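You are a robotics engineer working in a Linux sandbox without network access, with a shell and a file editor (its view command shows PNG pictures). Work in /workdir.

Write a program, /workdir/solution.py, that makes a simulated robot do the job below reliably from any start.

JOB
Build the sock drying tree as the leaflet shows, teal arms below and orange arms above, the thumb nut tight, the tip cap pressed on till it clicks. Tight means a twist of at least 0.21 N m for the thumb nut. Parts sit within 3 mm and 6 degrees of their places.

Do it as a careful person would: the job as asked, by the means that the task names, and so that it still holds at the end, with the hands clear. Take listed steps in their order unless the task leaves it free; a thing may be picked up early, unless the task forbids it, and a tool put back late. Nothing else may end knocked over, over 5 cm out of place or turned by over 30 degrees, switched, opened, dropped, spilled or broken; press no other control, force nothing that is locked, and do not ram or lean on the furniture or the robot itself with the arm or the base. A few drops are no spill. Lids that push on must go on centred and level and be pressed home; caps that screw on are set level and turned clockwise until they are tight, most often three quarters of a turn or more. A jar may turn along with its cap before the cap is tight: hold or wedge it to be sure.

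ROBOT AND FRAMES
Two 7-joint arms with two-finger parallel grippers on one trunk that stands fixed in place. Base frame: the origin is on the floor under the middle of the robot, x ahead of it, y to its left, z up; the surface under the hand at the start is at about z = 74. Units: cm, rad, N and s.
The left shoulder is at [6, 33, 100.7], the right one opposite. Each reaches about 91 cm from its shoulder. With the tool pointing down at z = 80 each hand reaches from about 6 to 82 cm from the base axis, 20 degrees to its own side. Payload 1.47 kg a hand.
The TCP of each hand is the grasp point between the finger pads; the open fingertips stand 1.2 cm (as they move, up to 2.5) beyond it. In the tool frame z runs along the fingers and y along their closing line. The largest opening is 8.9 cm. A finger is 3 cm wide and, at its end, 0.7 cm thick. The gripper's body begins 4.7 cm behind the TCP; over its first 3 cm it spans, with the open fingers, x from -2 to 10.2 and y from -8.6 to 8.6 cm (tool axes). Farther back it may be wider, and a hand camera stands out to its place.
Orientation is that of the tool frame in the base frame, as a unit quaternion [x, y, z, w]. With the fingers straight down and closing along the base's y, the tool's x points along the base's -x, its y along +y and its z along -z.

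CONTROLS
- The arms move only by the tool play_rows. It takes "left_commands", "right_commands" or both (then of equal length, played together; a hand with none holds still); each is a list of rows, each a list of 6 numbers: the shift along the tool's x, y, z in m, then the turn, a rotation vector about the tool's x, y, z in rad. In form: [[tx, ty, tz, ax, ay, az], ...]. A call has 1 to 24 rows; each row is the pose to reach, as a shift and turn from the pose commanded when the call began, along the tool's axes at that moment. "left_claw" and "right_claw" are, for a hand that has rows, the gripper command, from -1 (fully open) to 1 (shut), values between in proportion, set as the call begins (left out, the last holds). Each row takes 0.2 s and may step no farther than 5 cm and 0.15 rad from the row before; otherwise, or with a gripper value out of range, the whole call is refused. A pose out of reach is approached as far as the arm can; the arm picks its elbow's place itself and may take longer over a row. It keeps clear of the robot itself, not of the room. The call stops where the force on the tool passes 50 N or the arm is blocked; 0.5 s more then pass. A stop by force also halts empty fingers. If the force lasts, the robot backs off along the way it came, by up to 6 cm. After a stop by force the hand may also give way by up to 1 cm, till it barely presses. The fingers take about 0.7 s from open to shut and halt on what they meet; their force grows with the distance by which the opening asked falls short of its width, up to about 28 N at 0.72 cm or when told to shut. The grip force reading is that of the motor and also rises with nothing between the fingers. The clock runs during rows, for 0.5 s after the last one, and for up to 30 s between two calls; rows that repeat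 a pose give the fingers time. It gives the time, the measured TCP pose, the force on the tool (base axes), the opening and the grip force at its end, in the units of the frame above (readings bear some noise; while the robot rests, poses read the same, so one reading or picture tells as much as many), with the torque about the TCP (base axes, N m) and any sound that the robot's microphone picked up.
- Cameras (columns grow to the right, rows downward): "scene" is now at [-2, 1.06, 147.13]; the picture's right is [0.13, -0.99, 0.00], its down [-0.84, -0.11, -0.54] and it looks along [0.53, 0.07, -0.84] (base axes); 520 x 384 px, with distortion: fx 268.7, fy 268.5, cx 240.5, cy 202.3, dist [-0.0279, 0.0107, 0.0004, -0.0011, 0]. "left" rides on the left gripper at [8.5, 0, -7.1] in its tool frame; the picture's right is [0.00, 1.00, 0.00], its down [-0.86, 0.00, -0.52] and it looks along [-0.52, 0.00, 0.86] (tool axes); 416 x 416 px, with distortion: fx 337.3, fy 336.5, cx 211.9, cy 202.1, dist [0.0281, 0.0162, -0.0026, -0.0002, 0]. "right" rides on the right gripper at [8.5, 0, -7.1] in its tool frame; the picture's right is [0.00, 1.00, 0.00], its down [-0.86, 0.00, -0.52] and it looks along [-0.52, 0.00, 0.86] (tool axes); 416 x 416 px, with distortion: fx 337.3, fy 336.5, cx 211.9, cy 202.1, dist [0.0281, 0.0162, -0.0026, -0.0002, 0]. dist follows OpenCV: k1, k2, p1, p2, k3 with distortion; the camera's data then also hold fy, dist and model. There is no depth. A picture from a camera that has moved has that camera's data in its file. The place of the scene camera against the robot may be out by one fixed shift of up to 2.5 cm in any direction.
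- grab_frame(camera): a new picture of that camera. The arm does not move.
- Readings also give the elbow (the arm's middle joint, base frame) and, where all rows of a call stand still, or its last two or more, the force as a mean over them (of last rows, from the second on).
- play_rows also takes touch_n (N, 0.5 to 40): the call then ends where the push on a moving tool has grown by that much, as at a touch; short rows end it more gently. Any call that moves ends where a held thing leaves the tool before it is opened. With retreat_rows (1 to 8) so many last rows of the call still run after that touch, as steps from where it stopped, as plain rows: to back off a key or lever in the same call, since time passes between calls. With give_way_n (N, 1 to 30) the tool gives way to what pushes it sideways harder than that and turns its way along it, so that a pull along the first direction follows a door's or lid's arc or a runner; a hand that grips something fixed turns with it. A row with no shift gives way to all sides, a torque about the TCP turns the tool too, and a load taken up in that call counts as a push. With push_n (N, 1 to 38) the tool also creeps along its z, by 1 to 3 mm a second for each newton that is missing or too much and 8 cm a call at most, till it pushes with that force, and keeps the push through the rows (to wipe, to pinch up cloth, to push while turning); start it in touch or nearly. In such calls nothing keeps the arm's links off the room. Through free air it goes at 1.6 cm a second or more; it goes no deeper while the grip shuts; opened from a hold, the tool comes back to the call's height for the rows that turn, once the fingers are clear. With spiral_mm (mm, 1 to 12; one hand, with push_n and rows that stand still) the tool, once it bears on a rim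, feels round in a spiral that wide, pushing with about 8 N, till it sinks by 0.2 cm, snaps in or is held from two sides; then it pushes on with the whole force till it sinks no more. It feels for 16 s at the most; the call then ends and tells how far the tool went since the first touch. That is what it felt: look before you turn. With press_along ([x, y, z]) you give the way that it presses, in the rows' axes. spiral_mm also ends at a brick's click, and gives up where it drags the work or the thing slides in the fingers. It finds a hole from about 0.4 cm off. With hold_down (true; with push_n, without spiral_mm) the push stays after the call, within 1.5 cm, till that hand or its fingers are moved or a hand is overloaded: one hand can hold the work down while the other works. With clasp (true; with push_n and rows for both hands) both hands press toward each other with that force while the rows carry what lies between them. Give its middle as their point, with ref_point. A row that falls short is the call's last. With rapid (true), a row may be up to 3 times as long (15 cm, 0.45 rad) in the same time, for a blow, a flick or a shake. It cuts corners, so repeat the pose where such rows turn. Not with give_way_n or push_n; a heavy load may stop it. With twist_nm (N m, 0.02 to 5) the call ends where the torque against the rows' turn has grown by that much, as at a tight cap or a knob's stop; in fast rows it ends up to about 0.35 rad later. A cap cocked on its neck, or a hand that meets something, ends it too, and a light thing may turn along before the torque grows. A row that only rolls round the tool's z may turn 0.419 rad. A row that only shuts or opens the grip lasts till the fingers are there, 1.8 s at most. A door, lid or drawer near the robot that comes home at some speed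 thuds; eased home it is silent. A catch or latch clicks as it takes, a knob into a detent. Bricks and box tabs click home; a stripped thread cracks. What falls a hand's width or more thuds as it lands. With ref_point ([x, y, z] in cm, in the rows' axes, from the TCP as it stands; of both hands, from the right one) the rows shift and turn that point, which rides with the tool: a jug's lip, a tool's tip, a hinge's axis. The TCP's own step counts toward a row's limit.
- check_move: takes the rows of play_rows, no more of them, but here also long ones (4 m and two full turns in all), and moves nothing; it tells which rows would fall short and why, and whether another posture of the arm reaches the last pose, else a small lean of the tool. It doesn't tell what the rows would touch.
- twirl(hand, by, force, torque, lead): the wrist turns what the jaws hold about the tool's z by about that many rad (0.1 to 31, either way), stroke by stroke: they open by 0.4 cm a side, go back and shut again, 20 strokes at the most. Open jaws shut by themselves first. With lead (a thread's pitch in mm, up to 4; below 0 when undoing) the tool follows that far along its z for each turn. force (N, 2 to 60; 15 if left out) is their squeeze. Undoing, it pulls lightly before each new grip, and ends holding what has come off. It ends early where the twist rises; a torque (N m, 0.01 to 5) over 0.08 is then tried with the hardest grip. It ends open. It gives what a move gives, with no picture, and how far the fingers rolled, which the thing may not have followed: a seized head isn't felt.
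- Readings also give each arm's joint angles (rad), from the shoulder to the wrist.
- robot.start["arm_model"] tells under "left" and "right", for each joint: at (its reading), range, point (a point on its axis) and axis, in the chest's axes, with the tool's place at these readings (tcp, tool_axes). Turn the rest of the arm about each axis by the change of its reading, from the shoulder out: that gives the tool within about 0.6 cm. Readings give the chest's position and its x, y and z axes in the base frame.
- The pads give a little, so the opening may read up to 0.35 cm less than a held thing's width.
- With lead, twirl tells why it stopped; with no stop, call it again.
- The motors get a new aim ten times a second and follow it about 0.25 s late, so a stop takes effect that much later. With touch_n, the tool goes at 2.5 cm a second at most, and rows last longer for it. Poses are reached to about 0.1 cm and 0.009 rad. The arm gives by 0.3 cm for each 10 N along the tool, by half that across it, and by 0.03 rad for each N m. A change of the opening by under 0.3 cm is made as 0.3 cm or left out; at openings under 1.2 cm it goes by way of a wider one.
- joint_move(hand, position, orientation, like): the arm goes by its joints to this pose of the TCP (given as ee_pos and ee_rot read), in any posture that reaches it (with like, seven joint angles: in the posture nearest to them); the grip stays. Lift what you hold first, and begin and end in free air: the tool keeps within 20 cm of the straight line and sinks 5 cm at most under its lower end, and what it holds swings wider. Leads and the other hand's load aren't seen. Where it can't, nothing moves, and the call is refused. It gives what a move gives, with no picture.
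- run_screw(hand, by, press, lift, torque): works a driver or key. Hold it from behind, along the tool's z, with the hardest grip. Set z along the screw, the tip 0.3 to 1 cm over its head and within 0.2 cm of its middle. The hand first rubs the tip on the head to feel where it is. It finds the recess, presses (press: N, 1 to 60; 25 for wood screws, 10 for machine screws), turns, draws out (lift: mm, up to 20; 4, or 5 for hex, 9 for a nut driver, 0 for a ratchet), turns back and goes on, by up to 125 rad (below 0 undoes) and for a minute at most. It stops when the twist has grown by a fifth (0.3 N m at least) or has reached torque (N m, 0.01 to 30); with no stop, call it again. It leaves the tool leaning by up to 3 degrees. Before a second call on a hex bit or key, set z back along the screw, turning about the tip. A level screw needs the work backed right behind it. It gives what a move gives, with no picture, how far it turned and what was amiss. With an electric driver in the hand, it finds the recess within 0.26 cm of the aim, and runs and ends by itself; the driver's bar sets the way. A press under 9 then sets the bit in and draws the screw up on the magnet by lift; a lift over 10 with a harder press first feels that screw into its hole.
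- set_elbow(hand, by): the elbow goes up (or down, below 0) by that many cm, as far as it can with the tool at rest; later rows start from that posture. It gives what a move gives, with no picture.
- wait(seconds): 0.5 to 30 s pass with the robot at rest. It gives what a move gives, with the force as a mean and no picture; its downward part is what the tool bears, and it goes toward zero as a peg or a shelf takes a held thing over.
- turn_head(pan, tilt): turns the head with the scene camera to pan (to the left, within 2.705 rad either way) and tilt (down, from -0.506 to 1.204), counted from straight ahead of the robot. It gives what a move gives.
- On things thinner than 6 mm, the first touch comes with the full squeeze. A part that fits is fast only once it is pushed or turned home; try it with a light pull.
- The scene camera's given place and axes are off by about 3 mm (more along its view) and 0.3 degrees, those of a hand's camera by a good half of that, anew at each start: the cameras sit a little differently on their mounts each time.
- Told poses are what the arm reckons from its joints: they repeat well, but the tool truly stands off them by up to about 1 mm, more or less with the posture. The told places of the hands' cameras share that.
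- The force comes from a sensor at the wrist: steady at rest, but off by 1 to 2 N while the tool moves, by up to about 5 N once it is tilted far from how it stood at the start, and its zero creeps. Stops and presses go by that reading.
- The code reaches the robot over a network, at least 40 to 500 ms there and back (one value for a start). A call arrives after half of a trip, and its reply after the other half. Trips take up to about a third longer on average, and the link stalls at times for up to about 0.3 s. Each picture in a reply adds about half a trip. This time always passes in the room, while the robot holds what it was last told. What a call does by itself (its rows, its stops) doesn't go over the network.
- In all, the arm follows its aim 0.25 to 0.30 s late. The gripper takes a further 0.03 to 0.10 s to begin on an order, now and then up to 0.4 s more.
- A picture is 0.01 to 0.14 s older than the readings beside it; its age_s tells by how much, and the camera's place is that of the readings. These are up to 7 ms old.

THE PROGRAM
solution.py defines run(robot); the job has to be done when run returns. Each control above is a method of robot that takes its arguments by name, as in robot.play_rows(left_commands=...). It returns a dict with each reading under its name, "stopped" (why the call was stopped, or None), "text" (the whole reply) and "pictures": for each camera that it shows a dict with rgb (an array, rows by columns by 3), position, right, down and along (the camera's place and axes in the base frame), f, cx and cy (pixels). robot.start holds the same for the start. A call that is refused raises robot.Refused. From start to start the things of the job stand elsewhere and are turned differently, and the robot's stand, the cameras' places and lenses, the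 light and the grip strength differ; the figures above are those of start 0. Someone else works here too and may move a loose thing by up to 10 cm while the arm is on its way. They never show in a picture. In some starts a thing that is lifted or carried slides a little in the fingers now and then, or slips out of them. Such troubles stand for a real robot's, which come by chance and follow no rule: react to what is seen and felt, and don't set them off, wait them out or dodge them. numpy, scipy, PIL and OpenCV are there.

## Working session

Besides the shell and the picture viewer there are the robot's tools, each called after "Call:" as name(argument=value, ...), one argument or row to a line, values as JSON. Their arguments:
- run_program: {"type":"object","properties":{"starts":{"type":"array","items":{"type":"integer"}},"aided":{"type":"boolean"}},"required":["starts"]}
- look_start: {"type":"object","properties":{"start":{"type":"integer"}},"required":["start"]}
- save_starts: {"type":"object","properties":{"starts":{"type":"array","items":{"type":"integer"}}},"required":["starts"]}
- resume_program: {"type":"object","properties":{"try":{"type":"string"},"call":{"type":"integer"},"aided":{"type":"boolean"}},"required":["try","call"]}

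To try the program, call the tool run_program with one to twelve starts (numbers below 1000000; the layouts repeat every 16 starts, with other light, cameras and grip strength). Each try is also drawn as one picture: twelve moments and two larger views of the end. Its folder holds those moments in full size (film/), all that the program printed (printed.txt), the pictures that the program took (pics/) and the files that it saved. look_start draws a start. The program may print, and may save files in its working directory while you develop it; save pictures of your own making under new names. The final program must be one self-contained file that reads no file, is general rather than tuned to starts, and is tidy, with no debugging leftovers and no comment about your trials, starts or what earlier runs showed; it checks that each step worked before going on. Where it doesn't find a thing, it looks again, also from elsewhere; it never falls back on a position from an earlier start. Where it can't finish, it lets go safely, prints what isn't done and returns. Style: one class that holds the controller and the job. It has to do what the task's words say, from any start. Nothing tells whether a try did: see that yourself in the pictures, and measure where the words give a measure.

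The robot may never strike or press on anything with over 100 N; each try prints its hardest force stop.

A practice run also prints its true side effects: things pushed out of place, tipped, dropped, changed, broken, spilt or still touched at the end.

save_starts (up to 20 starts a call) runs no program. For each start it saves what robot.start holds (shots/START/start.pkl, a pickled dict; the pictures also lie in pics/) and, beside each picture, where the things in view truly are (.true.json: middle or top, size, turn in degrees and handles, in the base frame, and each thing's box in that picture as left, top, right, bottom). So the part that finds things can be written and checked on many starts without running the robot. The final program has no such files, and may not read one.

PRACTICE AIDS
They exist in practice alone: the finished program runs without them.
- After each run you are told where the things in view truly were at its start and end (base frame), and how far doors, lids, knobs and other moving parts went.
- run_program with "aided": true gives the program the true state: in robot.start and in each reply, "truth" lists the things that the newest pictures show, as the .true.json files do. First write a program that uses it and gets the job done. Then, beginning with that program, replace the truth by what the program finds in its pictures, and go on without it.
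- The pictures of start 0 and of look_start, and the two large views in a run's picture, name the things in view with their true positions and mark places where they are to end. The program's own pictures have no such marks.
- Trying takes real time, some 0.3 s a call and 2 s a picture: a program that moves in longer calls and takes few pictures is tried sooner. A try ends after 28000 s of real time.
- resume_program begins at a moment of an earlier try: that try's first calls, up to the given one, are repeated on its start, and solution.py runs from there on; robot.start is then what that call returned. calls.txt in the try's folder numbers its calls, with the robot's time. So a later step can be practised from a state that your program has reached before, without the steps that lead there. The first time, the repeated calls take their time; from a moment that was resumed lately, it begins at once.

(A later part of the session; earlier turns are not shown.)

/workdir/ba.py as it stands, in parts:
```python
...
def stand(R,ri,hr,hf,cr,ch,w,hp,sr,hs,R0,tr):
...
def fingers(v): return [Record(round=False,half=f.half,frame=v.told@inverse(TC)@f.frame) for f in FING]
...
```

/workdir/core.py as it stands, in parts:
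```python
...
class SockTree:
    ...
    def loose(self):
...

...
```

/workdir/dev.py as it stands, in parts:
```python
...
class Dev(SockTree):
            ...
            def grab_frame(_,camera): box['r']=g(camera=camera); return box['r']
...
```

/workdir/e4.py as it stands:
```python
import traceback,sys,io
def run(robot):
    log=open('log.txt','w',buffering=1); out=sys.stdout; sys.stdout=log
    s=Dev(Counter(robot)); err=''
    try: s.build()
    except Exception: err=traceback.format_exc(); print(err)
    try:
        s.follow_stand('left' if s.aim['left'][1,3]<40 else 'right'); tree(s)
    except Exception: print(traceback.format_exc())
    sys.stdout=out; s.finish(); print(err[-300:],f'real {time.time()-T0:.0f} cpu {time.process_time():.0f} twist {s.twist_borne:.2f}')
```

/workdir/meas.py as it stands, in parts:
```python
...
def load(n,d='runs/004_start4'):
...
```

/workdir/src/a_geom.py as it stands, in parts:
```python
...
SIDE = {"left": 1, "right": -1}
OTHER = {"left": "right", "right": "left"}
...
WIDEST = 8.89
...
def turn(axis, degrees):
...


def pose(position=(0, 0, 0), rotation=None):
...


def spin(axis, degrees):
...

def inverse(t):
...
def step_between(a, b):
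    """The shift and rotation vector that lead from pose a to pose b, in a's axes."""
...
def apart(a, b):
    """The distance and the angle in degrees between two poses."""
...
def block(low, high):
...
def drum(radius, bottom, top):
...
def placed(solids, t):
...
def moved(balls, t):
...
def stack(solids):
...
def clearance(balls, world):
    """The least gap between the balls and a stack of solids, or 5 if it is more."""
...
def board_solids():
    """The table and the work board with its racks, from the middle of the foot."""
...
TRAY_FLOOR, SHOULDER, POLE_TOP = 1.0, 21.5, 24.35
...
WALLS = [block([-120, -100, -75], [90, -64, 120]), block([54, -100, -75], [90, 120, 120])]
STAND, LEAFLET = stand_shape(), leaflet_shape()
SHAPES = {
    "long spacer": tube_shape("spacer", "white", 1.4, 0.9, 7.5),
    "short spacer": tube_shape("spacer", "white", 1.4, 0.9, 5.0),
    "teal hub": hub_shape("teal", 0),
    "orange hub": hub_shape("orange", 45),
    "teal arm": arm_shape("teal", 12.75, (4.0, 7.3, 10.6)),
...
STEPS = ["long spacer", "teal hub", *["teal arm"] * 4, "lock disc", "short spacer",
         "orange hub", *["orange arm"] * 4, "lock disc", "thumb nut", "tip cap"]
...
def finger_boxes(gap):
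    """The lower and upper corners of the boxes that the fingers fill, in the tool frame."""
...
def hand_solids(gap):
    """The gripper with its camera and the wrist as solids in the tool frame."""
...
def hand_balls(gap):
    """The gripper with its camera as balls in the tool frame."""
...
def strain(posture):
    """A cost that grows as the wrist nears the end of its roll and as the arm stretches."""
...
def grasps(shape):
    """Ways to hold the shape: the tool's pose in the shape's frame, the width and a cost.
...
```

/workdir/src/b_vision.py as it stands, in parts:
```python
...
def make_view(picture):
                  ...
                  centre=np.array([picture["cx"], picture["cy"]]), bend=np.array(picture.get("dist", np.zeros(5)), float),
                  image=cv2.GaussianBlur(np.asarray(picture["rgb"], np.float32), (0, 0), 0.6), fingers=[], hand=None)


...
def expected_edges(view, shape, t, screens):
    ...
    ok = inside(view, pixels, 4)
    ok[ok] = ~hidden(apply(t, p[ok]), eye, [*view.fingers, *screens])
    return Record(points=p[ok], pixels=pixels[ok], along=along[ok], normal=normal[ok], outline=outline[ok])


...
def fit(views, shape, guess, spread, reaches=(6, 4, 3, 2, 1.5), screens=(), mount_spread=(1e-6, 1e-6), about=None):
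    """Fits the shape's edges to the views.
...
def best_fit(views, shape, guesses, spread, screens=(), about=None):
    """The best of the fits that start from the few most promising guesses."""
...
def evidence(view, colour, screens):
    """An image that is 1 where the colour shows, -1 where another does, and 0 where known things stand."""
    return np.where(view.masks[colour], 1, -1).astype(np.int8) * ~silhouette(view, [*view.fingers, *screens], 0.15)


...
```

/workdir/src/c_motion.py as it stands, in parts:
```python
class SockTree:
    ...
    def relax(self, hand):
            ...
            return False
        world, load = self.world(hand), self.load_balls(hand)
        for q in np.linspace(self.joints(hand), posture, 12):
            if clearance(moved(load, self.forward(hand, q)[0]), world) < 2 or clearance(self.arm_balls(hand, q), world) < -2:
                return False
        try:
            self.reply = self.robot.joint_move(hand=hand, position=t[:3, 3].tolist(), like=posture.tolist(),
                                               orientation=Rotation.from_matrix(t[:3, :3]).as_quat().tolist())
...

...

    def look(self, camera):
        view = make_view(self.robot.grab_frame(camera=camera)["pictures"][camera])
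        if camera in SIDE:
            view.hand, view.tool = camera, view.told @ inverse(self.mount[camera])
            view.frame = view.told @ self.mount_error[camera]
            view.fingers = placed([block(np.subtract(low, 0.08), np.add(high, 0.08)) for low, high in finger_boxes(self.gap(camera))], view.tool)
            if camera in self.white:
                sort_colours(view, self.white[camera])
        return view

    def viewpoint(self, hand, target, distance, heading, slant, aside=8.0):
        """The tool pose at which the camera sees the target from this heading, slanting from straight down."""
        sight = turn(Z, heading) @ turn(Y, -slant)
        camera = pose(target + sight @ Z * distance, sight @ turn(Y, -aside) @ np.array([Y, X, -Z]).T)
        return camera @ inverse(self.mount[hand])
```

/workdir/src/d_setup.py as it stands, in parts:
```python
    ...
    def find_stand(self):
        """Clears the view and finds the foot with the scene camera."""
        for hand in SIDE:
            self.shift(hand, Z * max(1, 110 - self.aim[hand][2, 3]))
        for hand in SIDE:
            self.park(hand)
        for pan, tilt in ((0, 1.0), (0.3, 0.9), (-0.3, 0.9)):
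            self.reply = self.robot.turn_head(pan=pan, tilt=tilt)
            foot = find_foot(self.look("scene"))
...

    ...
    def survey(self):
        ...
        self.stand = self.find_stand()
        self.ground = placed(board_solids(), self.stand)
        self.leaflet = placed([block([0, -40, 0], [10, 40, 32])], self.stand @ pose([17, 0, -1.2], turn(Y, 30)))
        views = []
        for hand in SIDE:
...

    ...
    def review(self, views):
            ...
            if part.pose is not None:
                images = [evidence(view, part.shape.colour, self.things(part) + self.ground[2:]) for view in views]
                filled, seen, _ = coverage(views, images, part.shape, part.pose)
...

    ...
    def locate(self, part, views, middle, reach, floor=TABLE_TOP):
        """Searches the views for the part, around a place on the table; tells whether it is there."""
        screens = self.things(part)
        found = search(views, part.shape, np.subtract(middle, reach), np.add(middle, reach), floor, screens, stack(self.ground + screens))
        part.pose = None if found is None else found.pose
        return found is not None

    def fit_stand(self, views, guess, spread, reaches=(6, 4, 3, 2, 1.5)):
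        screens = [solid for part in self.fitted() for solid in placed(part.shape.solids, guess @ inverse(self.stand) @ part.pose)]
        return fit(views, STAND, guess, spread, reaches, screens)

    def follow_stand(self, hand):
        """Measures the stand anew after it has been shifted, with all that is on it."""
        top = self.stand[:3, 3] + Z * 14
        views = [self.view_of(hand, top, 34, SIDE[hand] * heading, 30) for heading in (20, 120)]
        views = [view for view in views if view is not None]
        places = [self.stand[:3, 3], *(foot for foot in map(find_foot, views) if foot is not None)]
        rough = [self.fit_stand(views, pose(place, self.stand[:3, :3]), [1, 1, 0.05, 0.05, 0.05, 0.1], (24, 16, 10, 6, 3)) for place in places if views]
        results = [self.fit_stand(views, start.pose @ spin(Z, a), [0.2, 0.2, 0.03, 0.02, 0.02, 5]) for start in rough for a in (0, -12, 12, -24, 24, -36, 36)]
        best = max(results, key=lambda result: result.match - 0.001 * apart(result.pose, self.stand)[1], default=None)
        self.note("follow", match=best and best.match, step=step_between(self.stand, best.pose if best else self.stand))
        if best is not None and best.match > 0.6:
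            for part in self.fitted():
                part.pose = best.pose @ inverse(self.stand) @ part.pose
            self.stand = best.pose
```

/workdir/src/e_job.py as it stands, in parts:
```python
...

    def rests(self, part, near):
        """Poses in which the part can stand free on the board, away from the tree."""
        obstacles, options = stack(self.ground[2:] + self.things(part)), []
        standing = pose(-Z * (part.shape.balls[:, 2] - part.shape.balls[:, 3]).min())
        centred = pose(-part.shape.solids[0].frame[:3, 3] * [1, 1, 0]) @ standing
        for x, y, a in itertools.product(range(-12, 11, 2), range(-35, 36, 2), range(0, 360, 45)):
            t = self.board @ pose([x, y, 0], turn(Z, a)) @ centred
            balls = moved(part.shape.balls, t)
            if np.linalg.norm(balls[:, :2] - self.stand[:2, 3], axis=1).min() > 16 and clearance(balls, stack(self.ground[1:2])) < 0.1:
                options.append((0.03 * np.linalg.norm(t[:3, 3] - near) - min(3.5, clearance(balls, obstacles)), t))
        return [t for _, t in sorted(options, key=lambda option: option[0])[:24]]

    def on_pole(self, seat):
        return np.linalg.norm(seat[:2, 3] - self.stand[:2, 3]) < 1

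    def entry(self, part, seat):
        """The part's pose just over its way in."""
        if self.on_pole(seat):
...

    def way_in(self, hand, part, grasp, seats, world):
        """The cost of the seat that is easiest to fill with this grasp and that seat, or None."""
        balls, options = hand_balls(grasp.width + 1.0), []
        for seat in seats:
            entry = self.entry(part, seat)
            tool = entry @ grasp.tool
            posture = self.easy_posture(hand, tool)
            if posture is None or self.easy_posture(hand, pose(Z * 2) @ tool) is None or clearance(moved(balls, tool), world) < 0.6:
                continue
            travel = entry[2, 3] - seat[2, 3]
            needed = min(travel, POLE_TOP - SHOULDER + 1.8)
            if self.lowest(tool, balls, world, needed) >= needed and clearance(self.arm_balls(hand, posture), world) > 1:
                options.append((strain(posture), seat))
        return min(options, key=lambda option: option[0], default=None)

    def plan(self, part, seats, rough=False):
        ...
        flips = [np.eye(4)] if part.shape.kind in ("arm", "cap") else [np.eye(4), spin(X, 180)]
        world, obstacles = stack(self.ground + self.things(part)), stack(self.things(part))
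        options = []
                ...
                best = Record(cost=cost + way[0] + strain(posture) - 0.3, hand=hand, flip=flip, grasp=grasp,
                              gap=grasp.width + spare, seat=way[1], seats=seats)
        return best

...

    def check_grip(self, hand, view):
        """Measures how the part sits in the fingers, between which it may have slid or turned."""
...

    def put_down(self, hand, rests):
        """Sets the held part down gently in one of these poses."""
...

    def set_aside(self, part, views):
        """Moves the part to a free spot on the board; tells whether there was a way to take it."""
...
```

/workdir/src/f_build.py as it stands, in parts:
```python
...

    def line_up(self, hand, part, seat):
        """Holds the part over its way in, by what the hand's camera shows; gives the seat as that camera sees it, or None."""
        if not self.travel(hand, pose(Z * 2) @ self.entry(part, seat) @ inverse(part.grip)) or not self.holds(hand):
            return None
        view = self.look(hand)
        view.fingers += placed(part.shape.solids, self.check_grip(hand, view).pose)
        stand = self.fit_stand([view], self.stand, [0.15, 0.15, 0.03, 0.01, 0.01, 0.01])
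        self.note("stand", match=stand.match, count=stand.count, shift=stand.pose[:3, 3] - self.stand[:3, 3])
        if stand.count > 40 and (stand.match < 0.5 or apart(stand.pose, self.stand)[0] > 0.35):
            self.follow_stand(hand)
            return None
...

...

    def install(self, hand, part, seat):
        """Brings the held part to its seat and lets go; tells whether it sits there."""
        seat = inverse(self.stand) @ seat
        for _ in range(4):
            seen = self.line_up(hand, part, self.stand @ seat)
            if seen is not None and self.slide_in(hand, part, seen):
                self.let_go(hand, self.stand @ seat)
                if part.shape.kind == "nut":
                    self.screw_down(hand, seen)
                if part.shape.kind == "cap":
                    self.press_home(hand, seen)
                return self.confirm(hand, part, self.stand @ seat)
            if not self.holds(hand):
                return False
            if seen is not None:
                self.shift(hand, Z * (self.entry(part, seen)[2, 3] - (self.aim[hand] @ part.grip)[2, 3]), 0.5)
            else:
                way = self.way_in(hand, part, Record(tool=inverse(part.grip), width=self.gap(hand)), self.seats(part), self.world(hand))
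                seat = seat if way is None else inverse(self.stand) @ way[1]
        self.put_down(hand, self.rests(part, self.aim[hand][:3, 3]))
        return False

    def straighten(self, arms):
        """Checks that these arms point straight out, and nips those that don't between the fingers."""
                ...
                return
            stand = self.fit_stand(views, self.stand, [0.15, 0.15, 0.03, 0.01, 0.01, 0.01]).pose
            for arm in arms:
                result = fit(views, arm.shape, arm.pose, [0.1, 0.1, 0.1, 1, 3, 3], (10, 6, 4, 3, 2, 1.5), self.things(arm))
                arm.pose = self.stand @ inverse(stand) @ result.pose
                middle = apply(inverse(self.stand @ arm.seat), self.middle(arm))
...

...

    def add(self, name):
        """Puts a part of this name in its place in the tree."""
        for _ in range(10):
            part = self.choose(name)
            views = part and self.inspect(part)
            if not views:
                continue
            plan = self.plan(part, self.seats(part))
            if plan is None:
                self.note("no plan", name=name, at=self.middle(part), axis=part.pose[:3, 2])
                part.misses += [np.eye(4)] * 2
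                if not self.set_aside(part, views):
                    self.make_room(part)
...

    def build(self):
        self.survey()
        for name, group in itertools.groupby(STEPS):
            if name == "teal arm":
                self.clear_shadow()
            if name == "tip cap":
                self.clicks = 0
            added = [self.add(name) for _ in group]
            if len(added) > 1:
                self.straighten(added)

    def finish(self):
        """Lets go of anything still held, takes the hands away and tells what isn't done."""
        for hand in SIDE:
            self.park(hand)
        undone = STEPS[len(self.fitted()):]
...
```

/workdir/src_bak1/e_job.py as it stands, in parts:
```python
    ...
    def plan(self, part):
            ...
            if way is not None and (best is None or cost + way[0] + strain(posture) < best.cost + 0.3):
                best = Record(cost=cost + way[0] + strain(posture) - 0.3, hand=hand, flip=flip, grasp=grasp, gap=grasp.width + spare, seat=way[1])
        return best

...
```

```bash
cd /workdir && cat > ed.py <<'E'
def sub(f,pairs):
    s=open(f).read()
    for a,b in pairs:
        assert s.count(a)==1,(f,a,s.count(a))
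        s=s.replace(a,b)
    open(f,'w').write(s)
def method(f,name,new):
    """replace a whole method (or append after another with name '+after')"""
    import re
    s=open(f).read(); add=name.startswith('+'); name=name.lstrip('+')
    m=re.search(r'^    def '+name+r'\(.*?(?=^    def |^    # ---|\Z)',s,re.S|re.M); assert m,name
    new=new.strip('\n')+'\n'; last=m.end()==len(s)
    body=(m.group(0).rstrip('\n')+'\n\n' if add else '')+(new if new.strip() else '')
    if body and not last: body+='\n'
    open(f,'w').write(s[:m.start()]+body+s[m.end():])
E
python3 - <<'E'
from ed import *
sub('src/c_motion.py',[
('''        world, load = self.world(hand), self.load_balls(hand)
        for q in np.linspace(self.joints(hand), posture, 12):
            if clearance(moved(load, self.forward(hand, q)[0]), world) < 2 or clearance(self.arm_balls(hand, q), world) < -2:
                return False
''','''        world, load = self.world(hand), self.load_balls(hand)
        least = min(2, clearance(self.arm_balls(hand, self.joints(hand)), world) - 0.3)
        for q in np.linspace(self.joints(hand), posture, 12):
            if clearance(moved(load, self.forward(hand, q)[0]), world) < 2 or clearance(self.arm_balls(hand, q), world) < least:
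                return False
'''),
])
method('src/c_motion.py','look','''
    def look(self, camera):
        """A picture, which knows where the fingers and what they hold are in the way."""
        view = make_view(self.robot.grab_frame(camera=camera)["pictures"][camera])
        if camera in SIDE:
            view.hand, view.tool = camera, view.told @ inverse(self.mount[camera])
            view.frame = view.told @ self.mount_error[camera]
            view.fingers = placed([block(np.subtract(low, 0.08), np.add(high, 0.08)) for low, high in finger_boxes(self.gap(camera))], view.tool)
            if self.held[camera] is not None:
                view.load = placed(self.held[camera].shape.solids, view.tool @ self.held[camera].grip)
            if camera in self.white:
                sort_colours(view, self.white[camera])
        return view
''')
sub('src/b_vision.py',[('fingers=[], hand=None)','fingers=[], load=[], hand=None)'),
('[*view.fingers, *screens])\n    return Record','[*view.fingers, *view.load, *screens])\n    return Record'),
('[*view.fingers, *screens], 0.15)','[*view.fingers, *view.load, *screens], 0.15)')])
sub('src/d_setup.py',[
('''        self.ground = placed(board_solids(), self.stand)
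''','''        self.ground = placed(board_solids(), self.stand)
        self.room += placed(WALLS, self.stand)
'''),
('self.things(part) + self.ground[2:])','self.screens(part) + self.ground[2:])'),
('''        screens = self.things(part)
        found = search(views, part.shape, np.subtract(middle, reach), np.add(middle, reach), floor, screens, stack(self.ground + screens))
''','''        low, high = np.subtract(middle, reach), np.add(middle, reach)
        found = search(views, part.shape, low, high, floor, self.screens(part), stack(self.ground + self.things(part)))
'''),
])
method('src/d_setup.py','fit_stand','''
    def fit_stand(self, views, guess, spread, reaches=(6, 4, 3, 2, 1.5)):
        screens = [solid for part in self.fitted() for solid in placed(part.shape.solids, guess @ inverse(self.stand) @ part.pose)]
        return fit(views, STAND, guess, spread, reaches, screens)

    def move_stand(self, t):
        """Takes the stand, with all that is on it, to be at this place and heading on the board."""
        t = pose([*t[:2, 3], self.stand[2, 3]], turn(Z, math.degrees(math.atan2(t[1, 0], t[0, 0]))))
        for part in self.fitted():
            part.pose = t @ inverse(self.stand) @ part.pose
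        self.stand = t

    def track_stand(self, views):
        """Follows a slight shift of the foot; tells whether the views agree with its place."""
        result = self.fit_stand(views, self.stand, [0.15, 0.15, 0.03, 0.01, 0.01, 0.01], (9, 6, 4, 3, 2, 1.5))
        self.note("stand", match=result.match, count=result.count, shift=result.pose[:3, 3] - self.stand[:3, 3])
        if result.count > 40 and result.match > 0.6:
            self.move_stand(result.pose)
        return result.count <= 40 or result.match > 0.6
''')
method('src/d_setup.py','follow_stand','''
    def follow_stand(self, hand):
        """Measures the stand anew after it has been moved. The views are aimed beside it, past what the hand may hold."""
        headings = SIDE[hand] * np.array([20, 120])
        views = [self.view_of(hand, self.stand[:3, 3] + turn(Z, a) @ [0, 6, 14], 34, a, 30) for a in headings]
        views = [view for view in views if view is not None]
        places = [self.stand[:3, 3], *(foot for foot in map(find_foot, views) if foot is not None)]
        rough = [self.fit_stand(views, pose(place, self.stand[:3, :3]), [1, 1, 0.05, 0.05, 0.05, 0.1], (24, 16, 10, 6, 3)) for place in places if views]
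        results = [self.fit_stand(views, start.pose @ spin(Z, a), [0.2, 0.2, 0.03, 0.02, 0.02, 3]) for start in rough for a in range(-36, 37, 12)]
        best = max(results, key=lambda result: result.match - 0.003 * apart(result.pose, self.stand)[1], default=None)
        self.note("follow", match=best and best.match, step=step_between(self.stand, best.pose if best else self.stand))
        if best is not None and best.match > 0.55:
            self.move_stand(best.pose)
''')
f='src/e_job.py'
method(f,'rests','''
    def rests(self, part, near):
        """Poses in which the part can stand or lie free on the board, away from the tree; they hover a little."""
        obstacles, found = stack(self.ground[2:] + self.things(part)), []
        for roll in {"arm": (0, 90, -90, 180), "spacer": (0, 90), "cap": (0, 90)}.get(part.shape.kind, (0,)):
            lay, options = spin(X, roll) @ inverse(part.shape.solids[0].frame), []
            balls = moved(part.shape.balls, lay)
            lay = pose(Z * (0.25 - (balls[:, 2] - balls[:, 3]).min())) @ lay
            for x, y, a in itertools.product(range(-12, 11, 2), range(-35, 36, 2), range(0, 360, 45)):
                t = self.board @ pose([x, y, 0], turn(Z, a)) @ lay
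                balls = moved(part.shape.balls, t)
                on_board = (np.abs(balls[:, :2] - self.ground[1].frame[:2, 3]) < self.ground[1].half[:2] - 1).all()
                if on_board and np.linalg.norm(balls[:, :2] - self.stand[:2, 3], axis=1).min() > 16:
                    options.append((0.03 * np.linalg.norm(t[:3, 3] - near) - min(3.5, clearance(balls, obstacles)), t))
            found += [t for _, t in sorted(options, key=lambda option: option[0])[:20]]
        return found
''')
method(f,'way_in','''
    def way_in(self, hand, part, grasp, seats, world):
        """The cost of the seat that is easiest to fill with this grasp and that seat, or None."""
        balls, options = hand_balls(grasp.width + 1.0), []
        for seat in seats:
            entry = self.entry(part, seat)
            tool, needed = entry @ grasp.tool, min(entry[2, 3] - seat[2, 3], POLE_TOP - SHOULDER + 1.8)
            if clearance(moved(balls, tool), world) < 0.6 or self.lowest(tool, balls, world, needed) < needed:
                continue
            posture = self.easy_posture(hand, tool)
            if posture is not None and self.solve(hand, pose(Z * 2) @ tool, posture) is not None:
                if clearance(self.arm_balls(hand, posture), world) > 1:
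                    options.append((strain(posture), seat))
        return min(options, key=lambda option: option[0], default=None)
''')
sub(f,[('stack(self.ground + self.things(part)), stack(self.things(part))','stack(self.ground + self.room + self.things(part)), stack(self.things(part))'),
('''gap=grasp.width + spare, seat=way[1], seats=seats)''','''gap=grasp.width + spare, seat=way[1])''')])
method(f,'pick','''
    def grab(self, part, plan, views):
        """Takes a last look at the part and shuts the hand on it; tells whether it is in the fingers."""
        hand, grasp, other = plan.hand, plan.grasp, OTHER[plan.hand]
        self.set_gap(hand, plan.gap)
        if not self.travel(hand, part.pose @ grasp.tool @ pose(-Z * 5)):
            return False
        screens, view = self.screens(part) + placed(hand_solids(self.gap(other)), self.aim[other]), self.look(hand)
        check = fit([view], part.shape, part.pose, [0.1, 0.1, 0.1, 1, 1, 1], (7, 5, 3, 2), screens)
        filled, seen, _ = coverage([view], [evidence(view, part.shape.colour, screens)], part.shape, check.pose)
        if check.count > 20 and check.match < 0.4 or seen > 1 and filled < 0.5:
            self.note("not there", match=check.match, count=check.count, filled=filled, seen=seen)
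            return False
        views = [view, *(earlier for earlier in views if earlier.hand == hand)]
        part.pose = fit(views, part.shape, check.pose, [0.2, 0.2, 0.2, 2, 2, 2], (4, 3, 2, 1.5), screens).pose
        return self.close_on(hand, part.pose @ grasp.tool, plan)

    def take(self, part, plan):
        self.held[plan.hand], part.grip, part.grasp, part.pose = part, inverse(plan.grasp.tool), plan.grasp, None

    def pick(self, part, plan, views):
        """Takes the part and lifts it; tells whether the hand now holds it."""
        hand = plan.hand
        part.pose = part.pose @ plan.flip
        part.misses.append(part.pose @ plan.grasp.tool)
        self.note("pick", name=part.name, hand=hand, at=self.middle(part), grasp=plan.grasp.tool[:3, 3], tilt=round(math.degrees(math.acos(-plan.grasp.tool[2, 2]))), cost=plan.cost)
        self.park(OTHER[hand])
        if not self.grab(part, plan, views):
            return False
        world, balls = self.world(hand, part), moved(hand_balls(plan.grasp.width), self.aim[hand])
        lift = max(itertools.takewhile(lambda z: clearance(moved(balls, pose(Z * z)), world) > 0.3, np.arange(1, 5, 0.5)), default=0.5)
        if self.on_pole(part.pose):
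            lift = self.entry(part, part.pose)[2, 3] - part.pose[2, 3]
        self.take(part, plan)
        self.shift(hand, Z * lift, 1.0)
        return self.holds(hand)
''')
method(f,'check_grip','''
    def check_grip(self, hand):
        """Measures how the part sits in the fingers, between which it may have slid or turned; gives the view."""
        part, view = self.held[hand], self.look(hand)
        view.load, pinch = [], inverse(part.grasp.tool) @ part.grasp.pinch
        spread, about = [0.1, 0.05, 0.15, 0.3, 2, 2 if part.shape.kind == "hub" else 0.2], view.tool @ pinch
        result = fit([view], part.shape, view.tool @ part.grip, spread, (8, 6, 4, 3, 2, 1.5), about=about)
        if result.match < 0.65:
            slides = itertools.product((0, -0.35, 0.35, -0.7, 0.7), (0, -0.3, 0.3, 0.6, 0.9, 1.2), (0, -4, 4, -9, 9, -15, 15))
            guesses = [view.tool @ pose([x, 0, z]) @ pinch @ spin(Y, a) @ inverse(pinch) @ part.grip for x, z, a in slides]
            other = best_fit([view], part.shape, guesses, spread, about=about)
            result = other if other.match > result.match + 0.15 else result
        part.grip, view.load = inverse(view.tool) @ result.pose, placed(part.shape.solids, result.pose)
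        self.note("grip", match=result.match, count=result.count, change=step_between(inverse(part.grasp.tool), part.grip))
        return view

    def held_way(self, hand, seats):
        """The one of these seats that is easiest to fill with the part as it is held, or None."""
        part = self.held[hand]
        way = self.way_in(hand, part, Record(tool=inverse(part.grip), width=self.gap(hand)), seats, self.world(hand))
        return None if way is None else way[1]
''')
method(f,'put_down','''
    def put_down(self, hand):
        """Sets the held part down gently on a free spot or, failing that, on whatever is below it."""
        part = self.held[hand]
        rest = self.held_way(hand, self.rests(part, self.aim[hand][:3, 3]))
        if rest is not None and self.travel(hand, pose(Z * 4) @ rest @ inverse(part.grip)) and self.holds(hand):
            self.check_grip(hand)
            self.line(hand, pose(Z * 4) @ rest @ inverse(part.grip))
        if self.holds(hand):
            depth = self.lowest(self.aim[hand], self.load_balls(hand), self.world(hand), 45)
            if self.shift(hand, -Z * (depth - 0.3), 1.0, touch_n=5):
                self.shift(hand, -Z * 1.1, 0.15, touch_n=3)
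        if self.holds(hand):
            self.let_go(hand, self.tool(hand) @ part.grip)
            self.note("put down", name=part.name, at=self.middle(part))
''')
method(f,'set_aside','''
    def effort(self, hand, tool, world):
        """The cost of holding the tool at this pose in free air, pointing away from the hand's own side."""
        if SIDE[hand] * tool[1, 2] > -0.25 or tool[2, 2] > 0.1 or clearance(moved(hand_balls(5), tool), world) < 3:
            return math.inf
        posture = self.easy_posture(hand, tool)
        if posture is None or self.solve(hand, tool @ pose(-Z * 6), posture) is None or clearance(self.arm_balls(hand, posture), world) < 3:
            return math.inf
        return strain(posture) + tool[2, 2]

    def meeting(self, giver, part):
        """The plan by which the other hand takes over the held arm and fits it, with the arm's pose for that; or None."""
        taker, world = OTHER[giver], stack(self.ground + self.room + self.things())
        holder = stack(placed(hand_solids(self.gap(giver) + 1.2), inverse(part.grip)))
        clear = (grasp for grasp in sorted(grasps(part.shape), key=lambda grasp: grasp.cost) if not grasp.rough and
                 min(clearance(moved(hand_balls(2.8), grasp.tool @ pose(-Z * back)), holder) for back in (0, 2.5, 5)) > 0.6)
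        ways = ((grasp, self.way_in(taker, part, grasp, self.seats(part), world)) for grasp in clear)
        for grasp, (_, seat) in itertools.islice((pair for pair in ways if pair[1] is not None), 4):
            options = []
            for x, y, z, heading, roll in itertools.product((-4, 4), (-24, -17, 0, 17, 24), (14, 22, 31), range(0, 360, 30), range(0, 360, 45)):
                t = self.board @ pose([x, y, z], turn(Z, heading) @ turn(X, roll)) @ inverse(part.shape.solids[0].frame)
                cost = 0.06 * z + self.effort(giver, t @ inverse(part.grip), world)
                if cost < math.inf and clearance(moved(part.shape.balls, t), world) > 3:
                    options.append((cost + self.effort(taker, t @ grasp.tool, world), t))
            cost, t = min(options, key=lambda option: option[0], default=(math.inf, None))
            if cost < math.inf:
                return Record(hand=taker, grasp=grasp, gap=2.8, seat=seat, place=t)
        return None

    def hand_over(self, giver):
        """Passes the held arm to the other hand, which takes it by its bar; gives that hand's plan, or None."""
        part = self.held[giver]
        plan = self.meeting(giver, part)
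        self.note("meeting", at=plan and plan.place[:3, 3], grasp=plan and plan.grasp.tool[:3, 3])
        if plan is None or not self.travel(giver, plan.place @ inverse(part.grip)) or not self.holds(giver):
            return None
        part.pose = self.check_grip(giver).tool @ part.grip
        if not self.grab(part, plan, []):
            part.pose = None
            self.park(plan.hand)
            return None
        self.take(part, plan)
        self.set_gap(giver, self.gap(giver) + 1.2)
        self.held[giver] = None
        self.back_off(giver)
        self.park(giver)
        return plan if self.holds(plan.hand) else None

    def set_aside(self, part, views):
        """Moves the part to a free spot on the board; tells whether there was a way to take it."""
        plan = self.plan(part, self.rests(part, self.middle(part)), rough=True)
        if plan is not None and self.pick(part, plan, views):
            self.put_down(plan.hand)
        return plan is not None

    def fetch(self, part, views):
        """Gets the part into a hand in a way that lets it be fitted, and gives the plan for that.

        If there is no such way yet, it moves the part or its neighbour to where there may be one, and gives None.
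        """
        plan = self.plan(part, self.seats(part))
        if plan is not None:
            return plan if self.pick(part, plan, views) else None
        self.note("no plan", name=part.name, at=self.middle(part), axis=part.pose[:3, 2])
        first = self.plan(part, self.rests(part, self.middle(part)), rough=True)
        if first is None:
            part.misses += [np.eye(4)] * 2
            self.make_room(part)
        elif self.pick(part, first, views):
            plan = self.hand_over(first.hand) if part.shape.kind == "arm" else None
            if self.holds(first.hand):
                self.put_down(first.hand)
        return plan
''')
f='src/f_build.py'
method(f,'line_up','''
    def line_up(self, hand, part, seat):
        """Holds the part over its way in, by what the hand's camera shows; tells whether it does. The seat is in the stand's frame."""
        if not self.travel(hand, pose(Z * 2) @ self.entry(part, self.stand @ seat) @ inverse(part.grip)) or not self.holds(hand):
            return False
        if not self.track_stand([self.check_grip(hand)]):
            self.follow_stand(hand)
            return False
        return self.trim(hand, self.entry(part, self.stand @ seat) @ inverse(part.grip))
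''')
method(f,'confirm','''
    def confirm(self, hand, part, place):
        """Looks for the part at its place in the stand's frame, or higher up on the pole; tells whether it sits where it should."""
        self.set_gap(hand, WIDEST)
        views = [self.look(hand)]
        for heading in (90, 20, None):
            views[-1].load = placed(part.shape.solids, part.pose)
            self.track_stand(views[-1:])
            views[-1].load, seat = [], self.stand @ place
            if part.shape.kind == "arm":
                guesses = [seat @ spin(Z, a) @ spin(Y, b) for a in (0, -3, 3, -6, 6) for b in (3, 0, 7)]
                spread = [0.08, 0.08, 0.1, 1, 3, 3]
            else:
                guesses = [pose(Z * up) @ seat for up in np.arange(0, self.entry(part, seat)[2, 3] - seat[2, 3], 0.3)]
                spread = [0.06, 0.06, 0.3, 2, 2, 3]
            result = best_fit(views, part.shape, guesses, spread, self.screens(part))
            filled, _, _ = coverage(views, [evidence(view, part.shape.colour, []) for view in views], part.shape, result.pose)
            distance, angle = apart(seat, result.pose)
            seen = result.match > 0.6 and result.count > 20 and filled > 0.5
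            self.note("confirm", step=step_between(seat, result.pose), match=result.match, count=result.count, filled=filled)
            if seen and distance < 0.45 and angle < 12:
                part.pose = result.pose
                return True
            view = heading and self.view_of(hand, self.middle(part), 22, SIDE[hand] * heading, 45)
            views += [view] if view else []
        part.pose = result.pose if seen else None
        return False
''')
method(f,'install','''
    def install(self, hand, part, seat):
        """Brings the held part to its seat and lets go; tells whether it sits there."""
        part.seat = inverse(self.stand) @ seat
        for _ in range(4):
            ready, seat = self.line_up(hand, part, part.seat), self.stand @ part.seat
            if ready and self.slide_in(hand, part, seat):
                self.let_go(hand, seat)
                if part.shape.kind == "nut":
                    self.screw_down(hand, seat)
                if part.shape.kind == "cap":
                    self.press_home(hand, seat)
                return self.confirm(hand, part, part.seat)
            if not self.holds(hand):
                return False
            if ready:
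                self.shift(hand, Z * (self.entry(part, seat)[2, 3] - (self.aim[hand] @ part.grip)[2, 3]), 0.5)
            elif (other := self.held_way(hand, self.seats(part))) is not None:
                part.seat = inverse(self.stand) @ other
        if self.holds(hand):
            self.put_down(hand)
        return False
''')
sub(f,[('''            stand = self.fit_stand(views, self.stand, [0.15, 0.15, 0.03, 0.01, 0.01, 0.01]).pose
''','''            self.track_stand(views)
'''),('arm.pose = self.stand @ inverse(stand) @ result.pose','arm.pose = result.pose'),
('(10, 6, 4, 3, 2, 1.5), self.things(arm))','(10, 6, 4, 3, 2, 1.5), self.screens(arm))')])
method(f,'add','''
    def add(self, name):
        """Puts a part of this name in its place in the tree."""
        for _ in range(12):
            part = self.choose(name)
            views = part and self.inspect(part)
            plan = views and self.fetch(part, views)
            if plan and self.install(plan.hand, part, plan.seat):
                part.fitted = True
                return part
        raise RuntimeError(f"the {name} could not be fitted")
''')
method(f,'build','''
    def build(self):
        self.survey()
        for name, group in itertools.groupby(STEPS):
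            if name == "teal arm":
                self.clear_shadow()
            if name == "tip cap":
                self.clicks = 0
            added = [self.add(name) for _ in group]
            if len(added) > 1:
                self.straighten(added)
            if name == "thumb nut":
                for level in ("orange arm", "teal arm"):
                    self.straighten([part for part in self.fitted() if part.name == level])
''')
sub(f,[('''        for hand in SIDE:
            self.park(hand)
        undone''','''        for hand in SIDE:
            if self.holds(hand):
                self.put_down(hand)
        for hand in SIDE:
            self.park(hand)
        undone''')])
E
cat > src/z_run.py <<'E'


def run(robot):
    tree = SockTree(robot)
    try:
        tree.build()
    except Exception as trouble:
        print(f"Stopped: {trouble}")
    tree.finish()
E
sed -i 's/v.fingers=p\[.fingers.\];/v.fingers=p["fingers"]; v.load=[];/' data.py; python3 mk.py e4.py; grep -n "part.seat\|arm.seat" src/*.py | cut -c1-150
```

```text
src/f_build.py:60:            distance, angle = apart(seat, result.pose)
src/f_build.py:73:        part.seat = inverse(self.stand) @ seat
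src/f_build.py:75:            ready, seat = self.line_up(hand, part, part.seat), self.stand @ part.seat
src/f_build.py:82:                return self.confirm(hand, part, part.seat)
src/f_build.py:88:                part.seat = inverse(self.stand) @ other
src/f_build.py:105:                middle = apply(inverse(self.stand @ arm.seat), self.middle(arm))
src/f_build.py:106:                self.note("arm", match=result.match, side=middle[1], step=step_between(self.stand @ arm.seat, arm.pose))
src/f_build.py:114:        seat = self.stand @ arm.seat
```

```bash
cd /workdir && cat > t12.py <<'E'
from data import *
import sys,time
def state(run,k):
    _,d=pickle.load(open(f'runs/{run}/state_{k}.pk','rb')); s=SockTree.__new__(SockTree); s.__dict__.update(d)
    for p in s.parts: p.shape=SHAPES[p.name]
    s.room=[x for h in SIDE for x in placed([drum(9,-40,11)],s.chest@pose(s.model[h]['point'][0]))]+placed(WALLS,s.board)
    return s
if __name__=='__main__':
  rng=np.random.default_rng(int(sys.argv[2]))
  for it in range(int(sys.argv[3])):
    k=int(rng.choice(eval(sys.argv[1]))); s=state(rng.choice(['026_start16','026_start17']),k)
    part=[p for p in s.loose() if p.name==STEPS[k]][0]; sh=part.shape
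    roll=rng.choice({'arm':(90,-90,90,-90,180),'spacer':(90,),'cap':(0,90,90)}.get(sh.kind,(0,)))
    lay=spin(X,roll)@inverse(sh.solids[0].frame); b=moved(sh.balls,lay); lay=pose(-Z*(b[:,2]-b[:,3]).min())@lay
    W=stack(s.ground+s.things(part))
    while 1:
        r,a=rng.uniform(2,24),rng.uniform(0,6.28); xy=r*np.array([math.cos(a),math.sin(a)])
        if xy[0]<-17: continue
        for z in (-1.2,0,TRAY_FLOOR,2.2)[:4 if sh.kind=='arm' and r<7 else 3]:
            t=s.board@pose([*xy,z],turn(Z,rng.uniform(0,360)))@lay; b=moved(sh.balls,t)
            c=clearance(b,W)
            if abs(c)<0.06 and clearance(moved(b,pose(-Z*.3)),W)<-.2 and (z<=0 or r<8): break
        else: continue
        break
    part.pose=t; part.misses=[]; T=time.time(); msg=''
    p=s.plan(part,s.seats(part))
    if p: msg=f'direct {p.hand} cost {p.cost:.1f} lean {math.degrees(math.acos(-(t@p.flip@p.grasp.tool)[2,2])):.0f}'
    else:
        p=s.plan(part,s.rests(part,s.middle(part)),rough=True)
        if not p: msg='NONE'
        else:
            msg=f'rough {p.hand} cost {p.cost:.1f} w {p.grasp.width} x {p.grasp.pinch[0,3]:.1f} lean {math.degrees(math.acos(-(t@p.flip@p.grasp.tool)[2,2])):.0f}'
            if sh.kind=='arm':
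                s.take(part,p); s.reply[p.hand+'_finger_gap']=p.grasp.width; m=s.meeting(p.hand,part)
                msg+=' | no meeting' if m is None else f' | meet {m.place[:3,3]-s.board[:3,3]} grasp {m.grasp.tool[:3,3]}'
    print(k,part.name,'roll',roll,'at',np.round(xy,1),z,'head %.0f'%math.degrees(math.atan2(t[1,0],t[0,0])),msg,'%.0fs'%(time.time()-T),flush=True)
E
(timeout 500 python3 t12.py "[3,5,5,10,12,12]" 1 26 > o1.txt 2>&1 &) ; timeout 500 python3 t12.py "[6,7,8,13,14,14,15,15]" 2 34 > o2.txt 2>&1; sleep 20; cat o1.txt o2.txt
```

```text
5 teal arm roll -90 at [-0.5  6.5] 2.2 head -7 rough left cost 6.4 w 0.8 x 11.9 lean 0 | meet [  6.75 -18.66  13.71] grasp [ 3.23 -0.    1.26] 6s
12 orange arm roll 180 at [  2.6 -15.5] 0 head -30 rough right cost 1.3 w 1.0 x 8.4 lean 0 | meet [ -5.9 -28.1  14. ] grasp [3.   0.   1.29] 4s
5 teal arm roll -90 at [5.4 3. ] 2.2 head 170 rough left cost 6.7 w 3.5 x 10.6 lean 45 | meet [  1.99 -23.71  13.71] grasp [ 3.23 -0.    1.26] 7s
10 orange arm roll -90 at [  5.4 -15.1] 0 head 54 rough right cost 1.3 w 3.5 x 7.6 lean 0 | meet [  2.   -28.04  13.71] grasp [3.   0.   1.29] 4s
3 teal arm roll -90 at [ 5.1 -1.2] 2.2 head 45 rough right cost 7.2 w 2.2 x 0.0 lean 30 | meet [-9.34 19.75 13.71] grasp [ 4.23 -0.    1.26] 7s
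12 orange arm roll -90 at [ -5.5 -14.8] 0 head 111 rough right cost 6.8 w 3.5 x 4.0 lean 30 | meet [  4.29 -28.5   13.71] grasp [8.23 0.   1.26] 6s
3 teal arm roll -90 at [ 6.4 -0.5] 2.2 head 137 NONE 5s
12 orange arm roll -90 at [ 5.5 -3.7] 2.2 head 94 rough right cost 5.5 w 2.2 x 0.0 lean 0 | meet [-6.5  27.75 13.71] grasp [3.   0.   1.29] 7s
5 teal arm roll -90 at [-8.2  8.5] 0 head 46 rough right cost 5.3 w 2.2 x 0.0 lean 0 | meet [ -1.05 -27.25  13.71] grasp [ 3.23 -0.    1.26] 5s
10 orange arm roll -90 at [-10.9   9.3] 0 head -142 rough right cost 2.8 w 3.5 x 7.6 lean 0 | meet [-6.5  27.75 13.71] grasp [3.   0.   1.29] 4s
5 teal arm roll 90 at [15.1  3.3] 0 head -117 rough left cost 3.2 w 2.2 x 0.0 lean 0 | meet [ -1.34 -26.75  13.71] grasp [ 3.73 -0.    1.26] 5s
12 orange arm roll 90 at [-13.2   4.2] 0 head -17 rough right cost 4.7 w 2.2 x 0.0 lean 0 | meet [ -1.5  -20.25  13.71] grasp [4.   0.   1.29] 5s
5 teal arm roll -90 at [ 9.5 14.2] 0 head 7 rough left cost 1.0 w 3.5 x 10.6 lean 0 | meet [  6.75 -18.66  13.71] grasp [ 3.23 -0.    1.26] 4s
12 orange arm roll 90 at [-5.8  3.5] 2.2 head 8 NONE 3s
10 orange arm roll -90 at [ 6.6 -6.7] 0 head 30 NONE 2s
3 teal arm roll 180 at [11.7 10.5] 0 head 168 rough left cost 0.8 w 1.0 x 11.4 lean 0 | meet [ 7.35 12.01 14.  ] grasp [ 3.23 -0.    1.26] 5s
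12 orange arm roll -90 at [ -5.9 -15.7] 0 head 9 rough right cost 5.3 w 2.2 x 0.0 lean 0 | meet [-6.5  27.75 13.71] grasp [5.   0.   1.29] 4s
10 orange arm roll 90 at [-2.4  2.1] 1.0 head 90 NONE 2s
10 orange arm roll 180 at [-14.   -8.3] 0 head 19 rough right cost 3.4 w 1.0 x 2.4 lean 0 | meet [ -1.4  -20.31  14.  ] grasp [5.   0.   1.29] 5s
12 orange arm roll -90 at [ 1.2 -6.6] 2.2 head 109 rough right cost 6.5 w 2.2 x 0.0 lean 45 | meet [  2.   -28.04  13.71] grasp [4.   0.   1.29] 7s
5 teal arm roll 90 at [-3.9  5.2] 2.2 head -12 rough left cost 4.1 w 3.5 x 4.0 lean 0 | meet [ -1.05 -20.75  13.71] grasp [8.   0.   1.29] 5s
5 teal arm roll -90 at [-8.  -9.6] 0 head -5 rough right cost 3.0 w 3.5 x 7.3 lean 0 | meet [-7.25 29.05 13.71] grasp [11.    0.    1.29] 5s
12 orange arm roll -90 at [-0.9 13.3] 0 head -168 rough right cost 5.0 w 3.5 x 7.6 lean 30 | meet [ -0.04 -22.    13.71] grasp [3.   0.   1.29] 5s
5 teal arm roll 90 at [  9.8 -10.5] 0 head 37 rough right cost 1.6 w 3.5 x 10.6 lean 0 | meet [ 6.75 18.66 13.71] grasp [ 3.23 -0.    1.26] 4s
3 teal arm roll 90 at [17.9 12.6] 0 head 164 rough left cost 2.3 w 3.5 x 10.6 lean 0 | meet [-9.05 20.25 13.71] grasp [ 3.23 -0.    1.26] 4s
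3 teal arm roll 180 at [1.2 2.1] 1.0 head 131 rough left cost 5.3 w 1.0 x 9.9 lean 15 | meet [-8.99 27.35 14.  ] grasp [ 3.23 -0.    1.26] 7s
15 tip cap roll 0 at [16.7 10.9] -1.2 head -144 direct left cost 2.5 lean 15 1s
8 orange hub roll 0 at [10.2 -8.4] 0 head 115 direct right cost 0.9 lean 0 0s
14 thumb nut roll 0 at [ -4.3 -11.6] 0 head 38 direct right cost 6.1 lean 30 4s
15 tip cap roll 0 at [-11.1  -7.4] 0 head 158 direct left cost 2.2 lean 15 1s
13 lock disc roll 0 at [  7.4 -13.6] 0 head -111 NONE 8s
14 thumb nut roll 0 at [ 2.9 13.2] 0 head 14 direct left cost 4.8 lean 30 3s
14 thumb nut roll 0 at [ 9.6 -7.2] 0 head 139 direct left cost 4.7 lean 30 4s
14 thumb nut roll 0 at [  1.5 -15. ] 0 head 71 direct right cost 4.9 lean 30 3s
15 tip cap roll 90 at [11.6  9.9] 0 head -60 rough left cost 6.3 w 2.0 x -0.0 lean 15 4s
7 short spacer roll 90 at [-11.9   0.9] 0 head -179 direct right cost 6.0 lean 30 4s
6 lock disc roll 0 at [-16.5  -8.3] 0 head -178 direct right cost 3.1 lean 0 1s
15 tip cap roll 90 at [-2.6 -6.5] 1.0 head 107 NONE 3s
13 lock disc roll 0 at [19.2  1.6] -1.2 head 107 direct right cost 6.1 lean 0 2s
13 lock disc roll 0 at [15.5 12.9] 0 head -7 direct left cost 2.2 lean 15 1s
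8 orange hub roll 0 at [-3.4 15.1] 0 head -14 direct left cost 3.0 lean 30 1s
8 orange hub roll 0 at [ -5.9 -10.5] 0 head -48 direct right cost 2.3 lean 15 1s
7 short spacer roll 90 at [-11.8  10.3] 0 head -70 direct right cost 6.4 lean 15 3s
15 tip cap roll 90 at [-16.1  10.8] 0 head -142 direct right cost 7.7 lean 15 1s
14 thumb nut roll 0 at [-3.4 13.6] 0 head 1 direct right cost 5.3 lean 15 3s
15 tip cap roll 90 at [ 4.7 16.1] 0 head 168 direct left cost 6.2 lean 15 1s
14 thumb nut roll 0 at [ 4.5 -0.9] 1.0 head -129 NONE 10s
14 thumb nut roll 0 at [14.8  9. ] 0 head -148 direct left cost 2.6 lean 0 3s
14 thumb nut roll 0 at [ 13.3 -10.9] 0 head 55 direct right cost 4.1 lean 15 12s
15 tip cap roll 90 at [ -5.7 -22.4] 0 head -10 direct left cost 7.7 lean 15 1s
14 thumb nut roll 0 at [-5.3 -0.6] 1.0 head -31 NONE 10s
8 orange hub roll 0 at [16.3 13.8] 0 head 24 direct left cost 1.0 lean 0 0s
14 thumb nut roll 0 at [ 1.8 -5.7] 1.0 head -10 NONE 10s
15 tip cap roll 90 at [ -1.8 -16.7] 0 head 4 direct right cost 7.4 lean 15 1s
6 lock disc roll 0 at [ 1.4 11.5] 0 head 61 NONE 7s
8 orange hub roll 0 at [ 2.1 11.5] 0 head 109 direct left cost 7.9 lean 60 3s
15 tip cap roll 90 at [-10.7   4. ] 0 head 124 NONE 3s
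6 lock disc roll 0 at [-15.9  -4.5] 0 head 163 NONE 5s
13 lock disc roll 0 at [ 1.9 -4.5] 1.0 head 124 NONE 11s
14 thumb nut roll 0 at [  9.5 -13.6] 0 head 80 direct right cost 2.3 lean 15 1s
```

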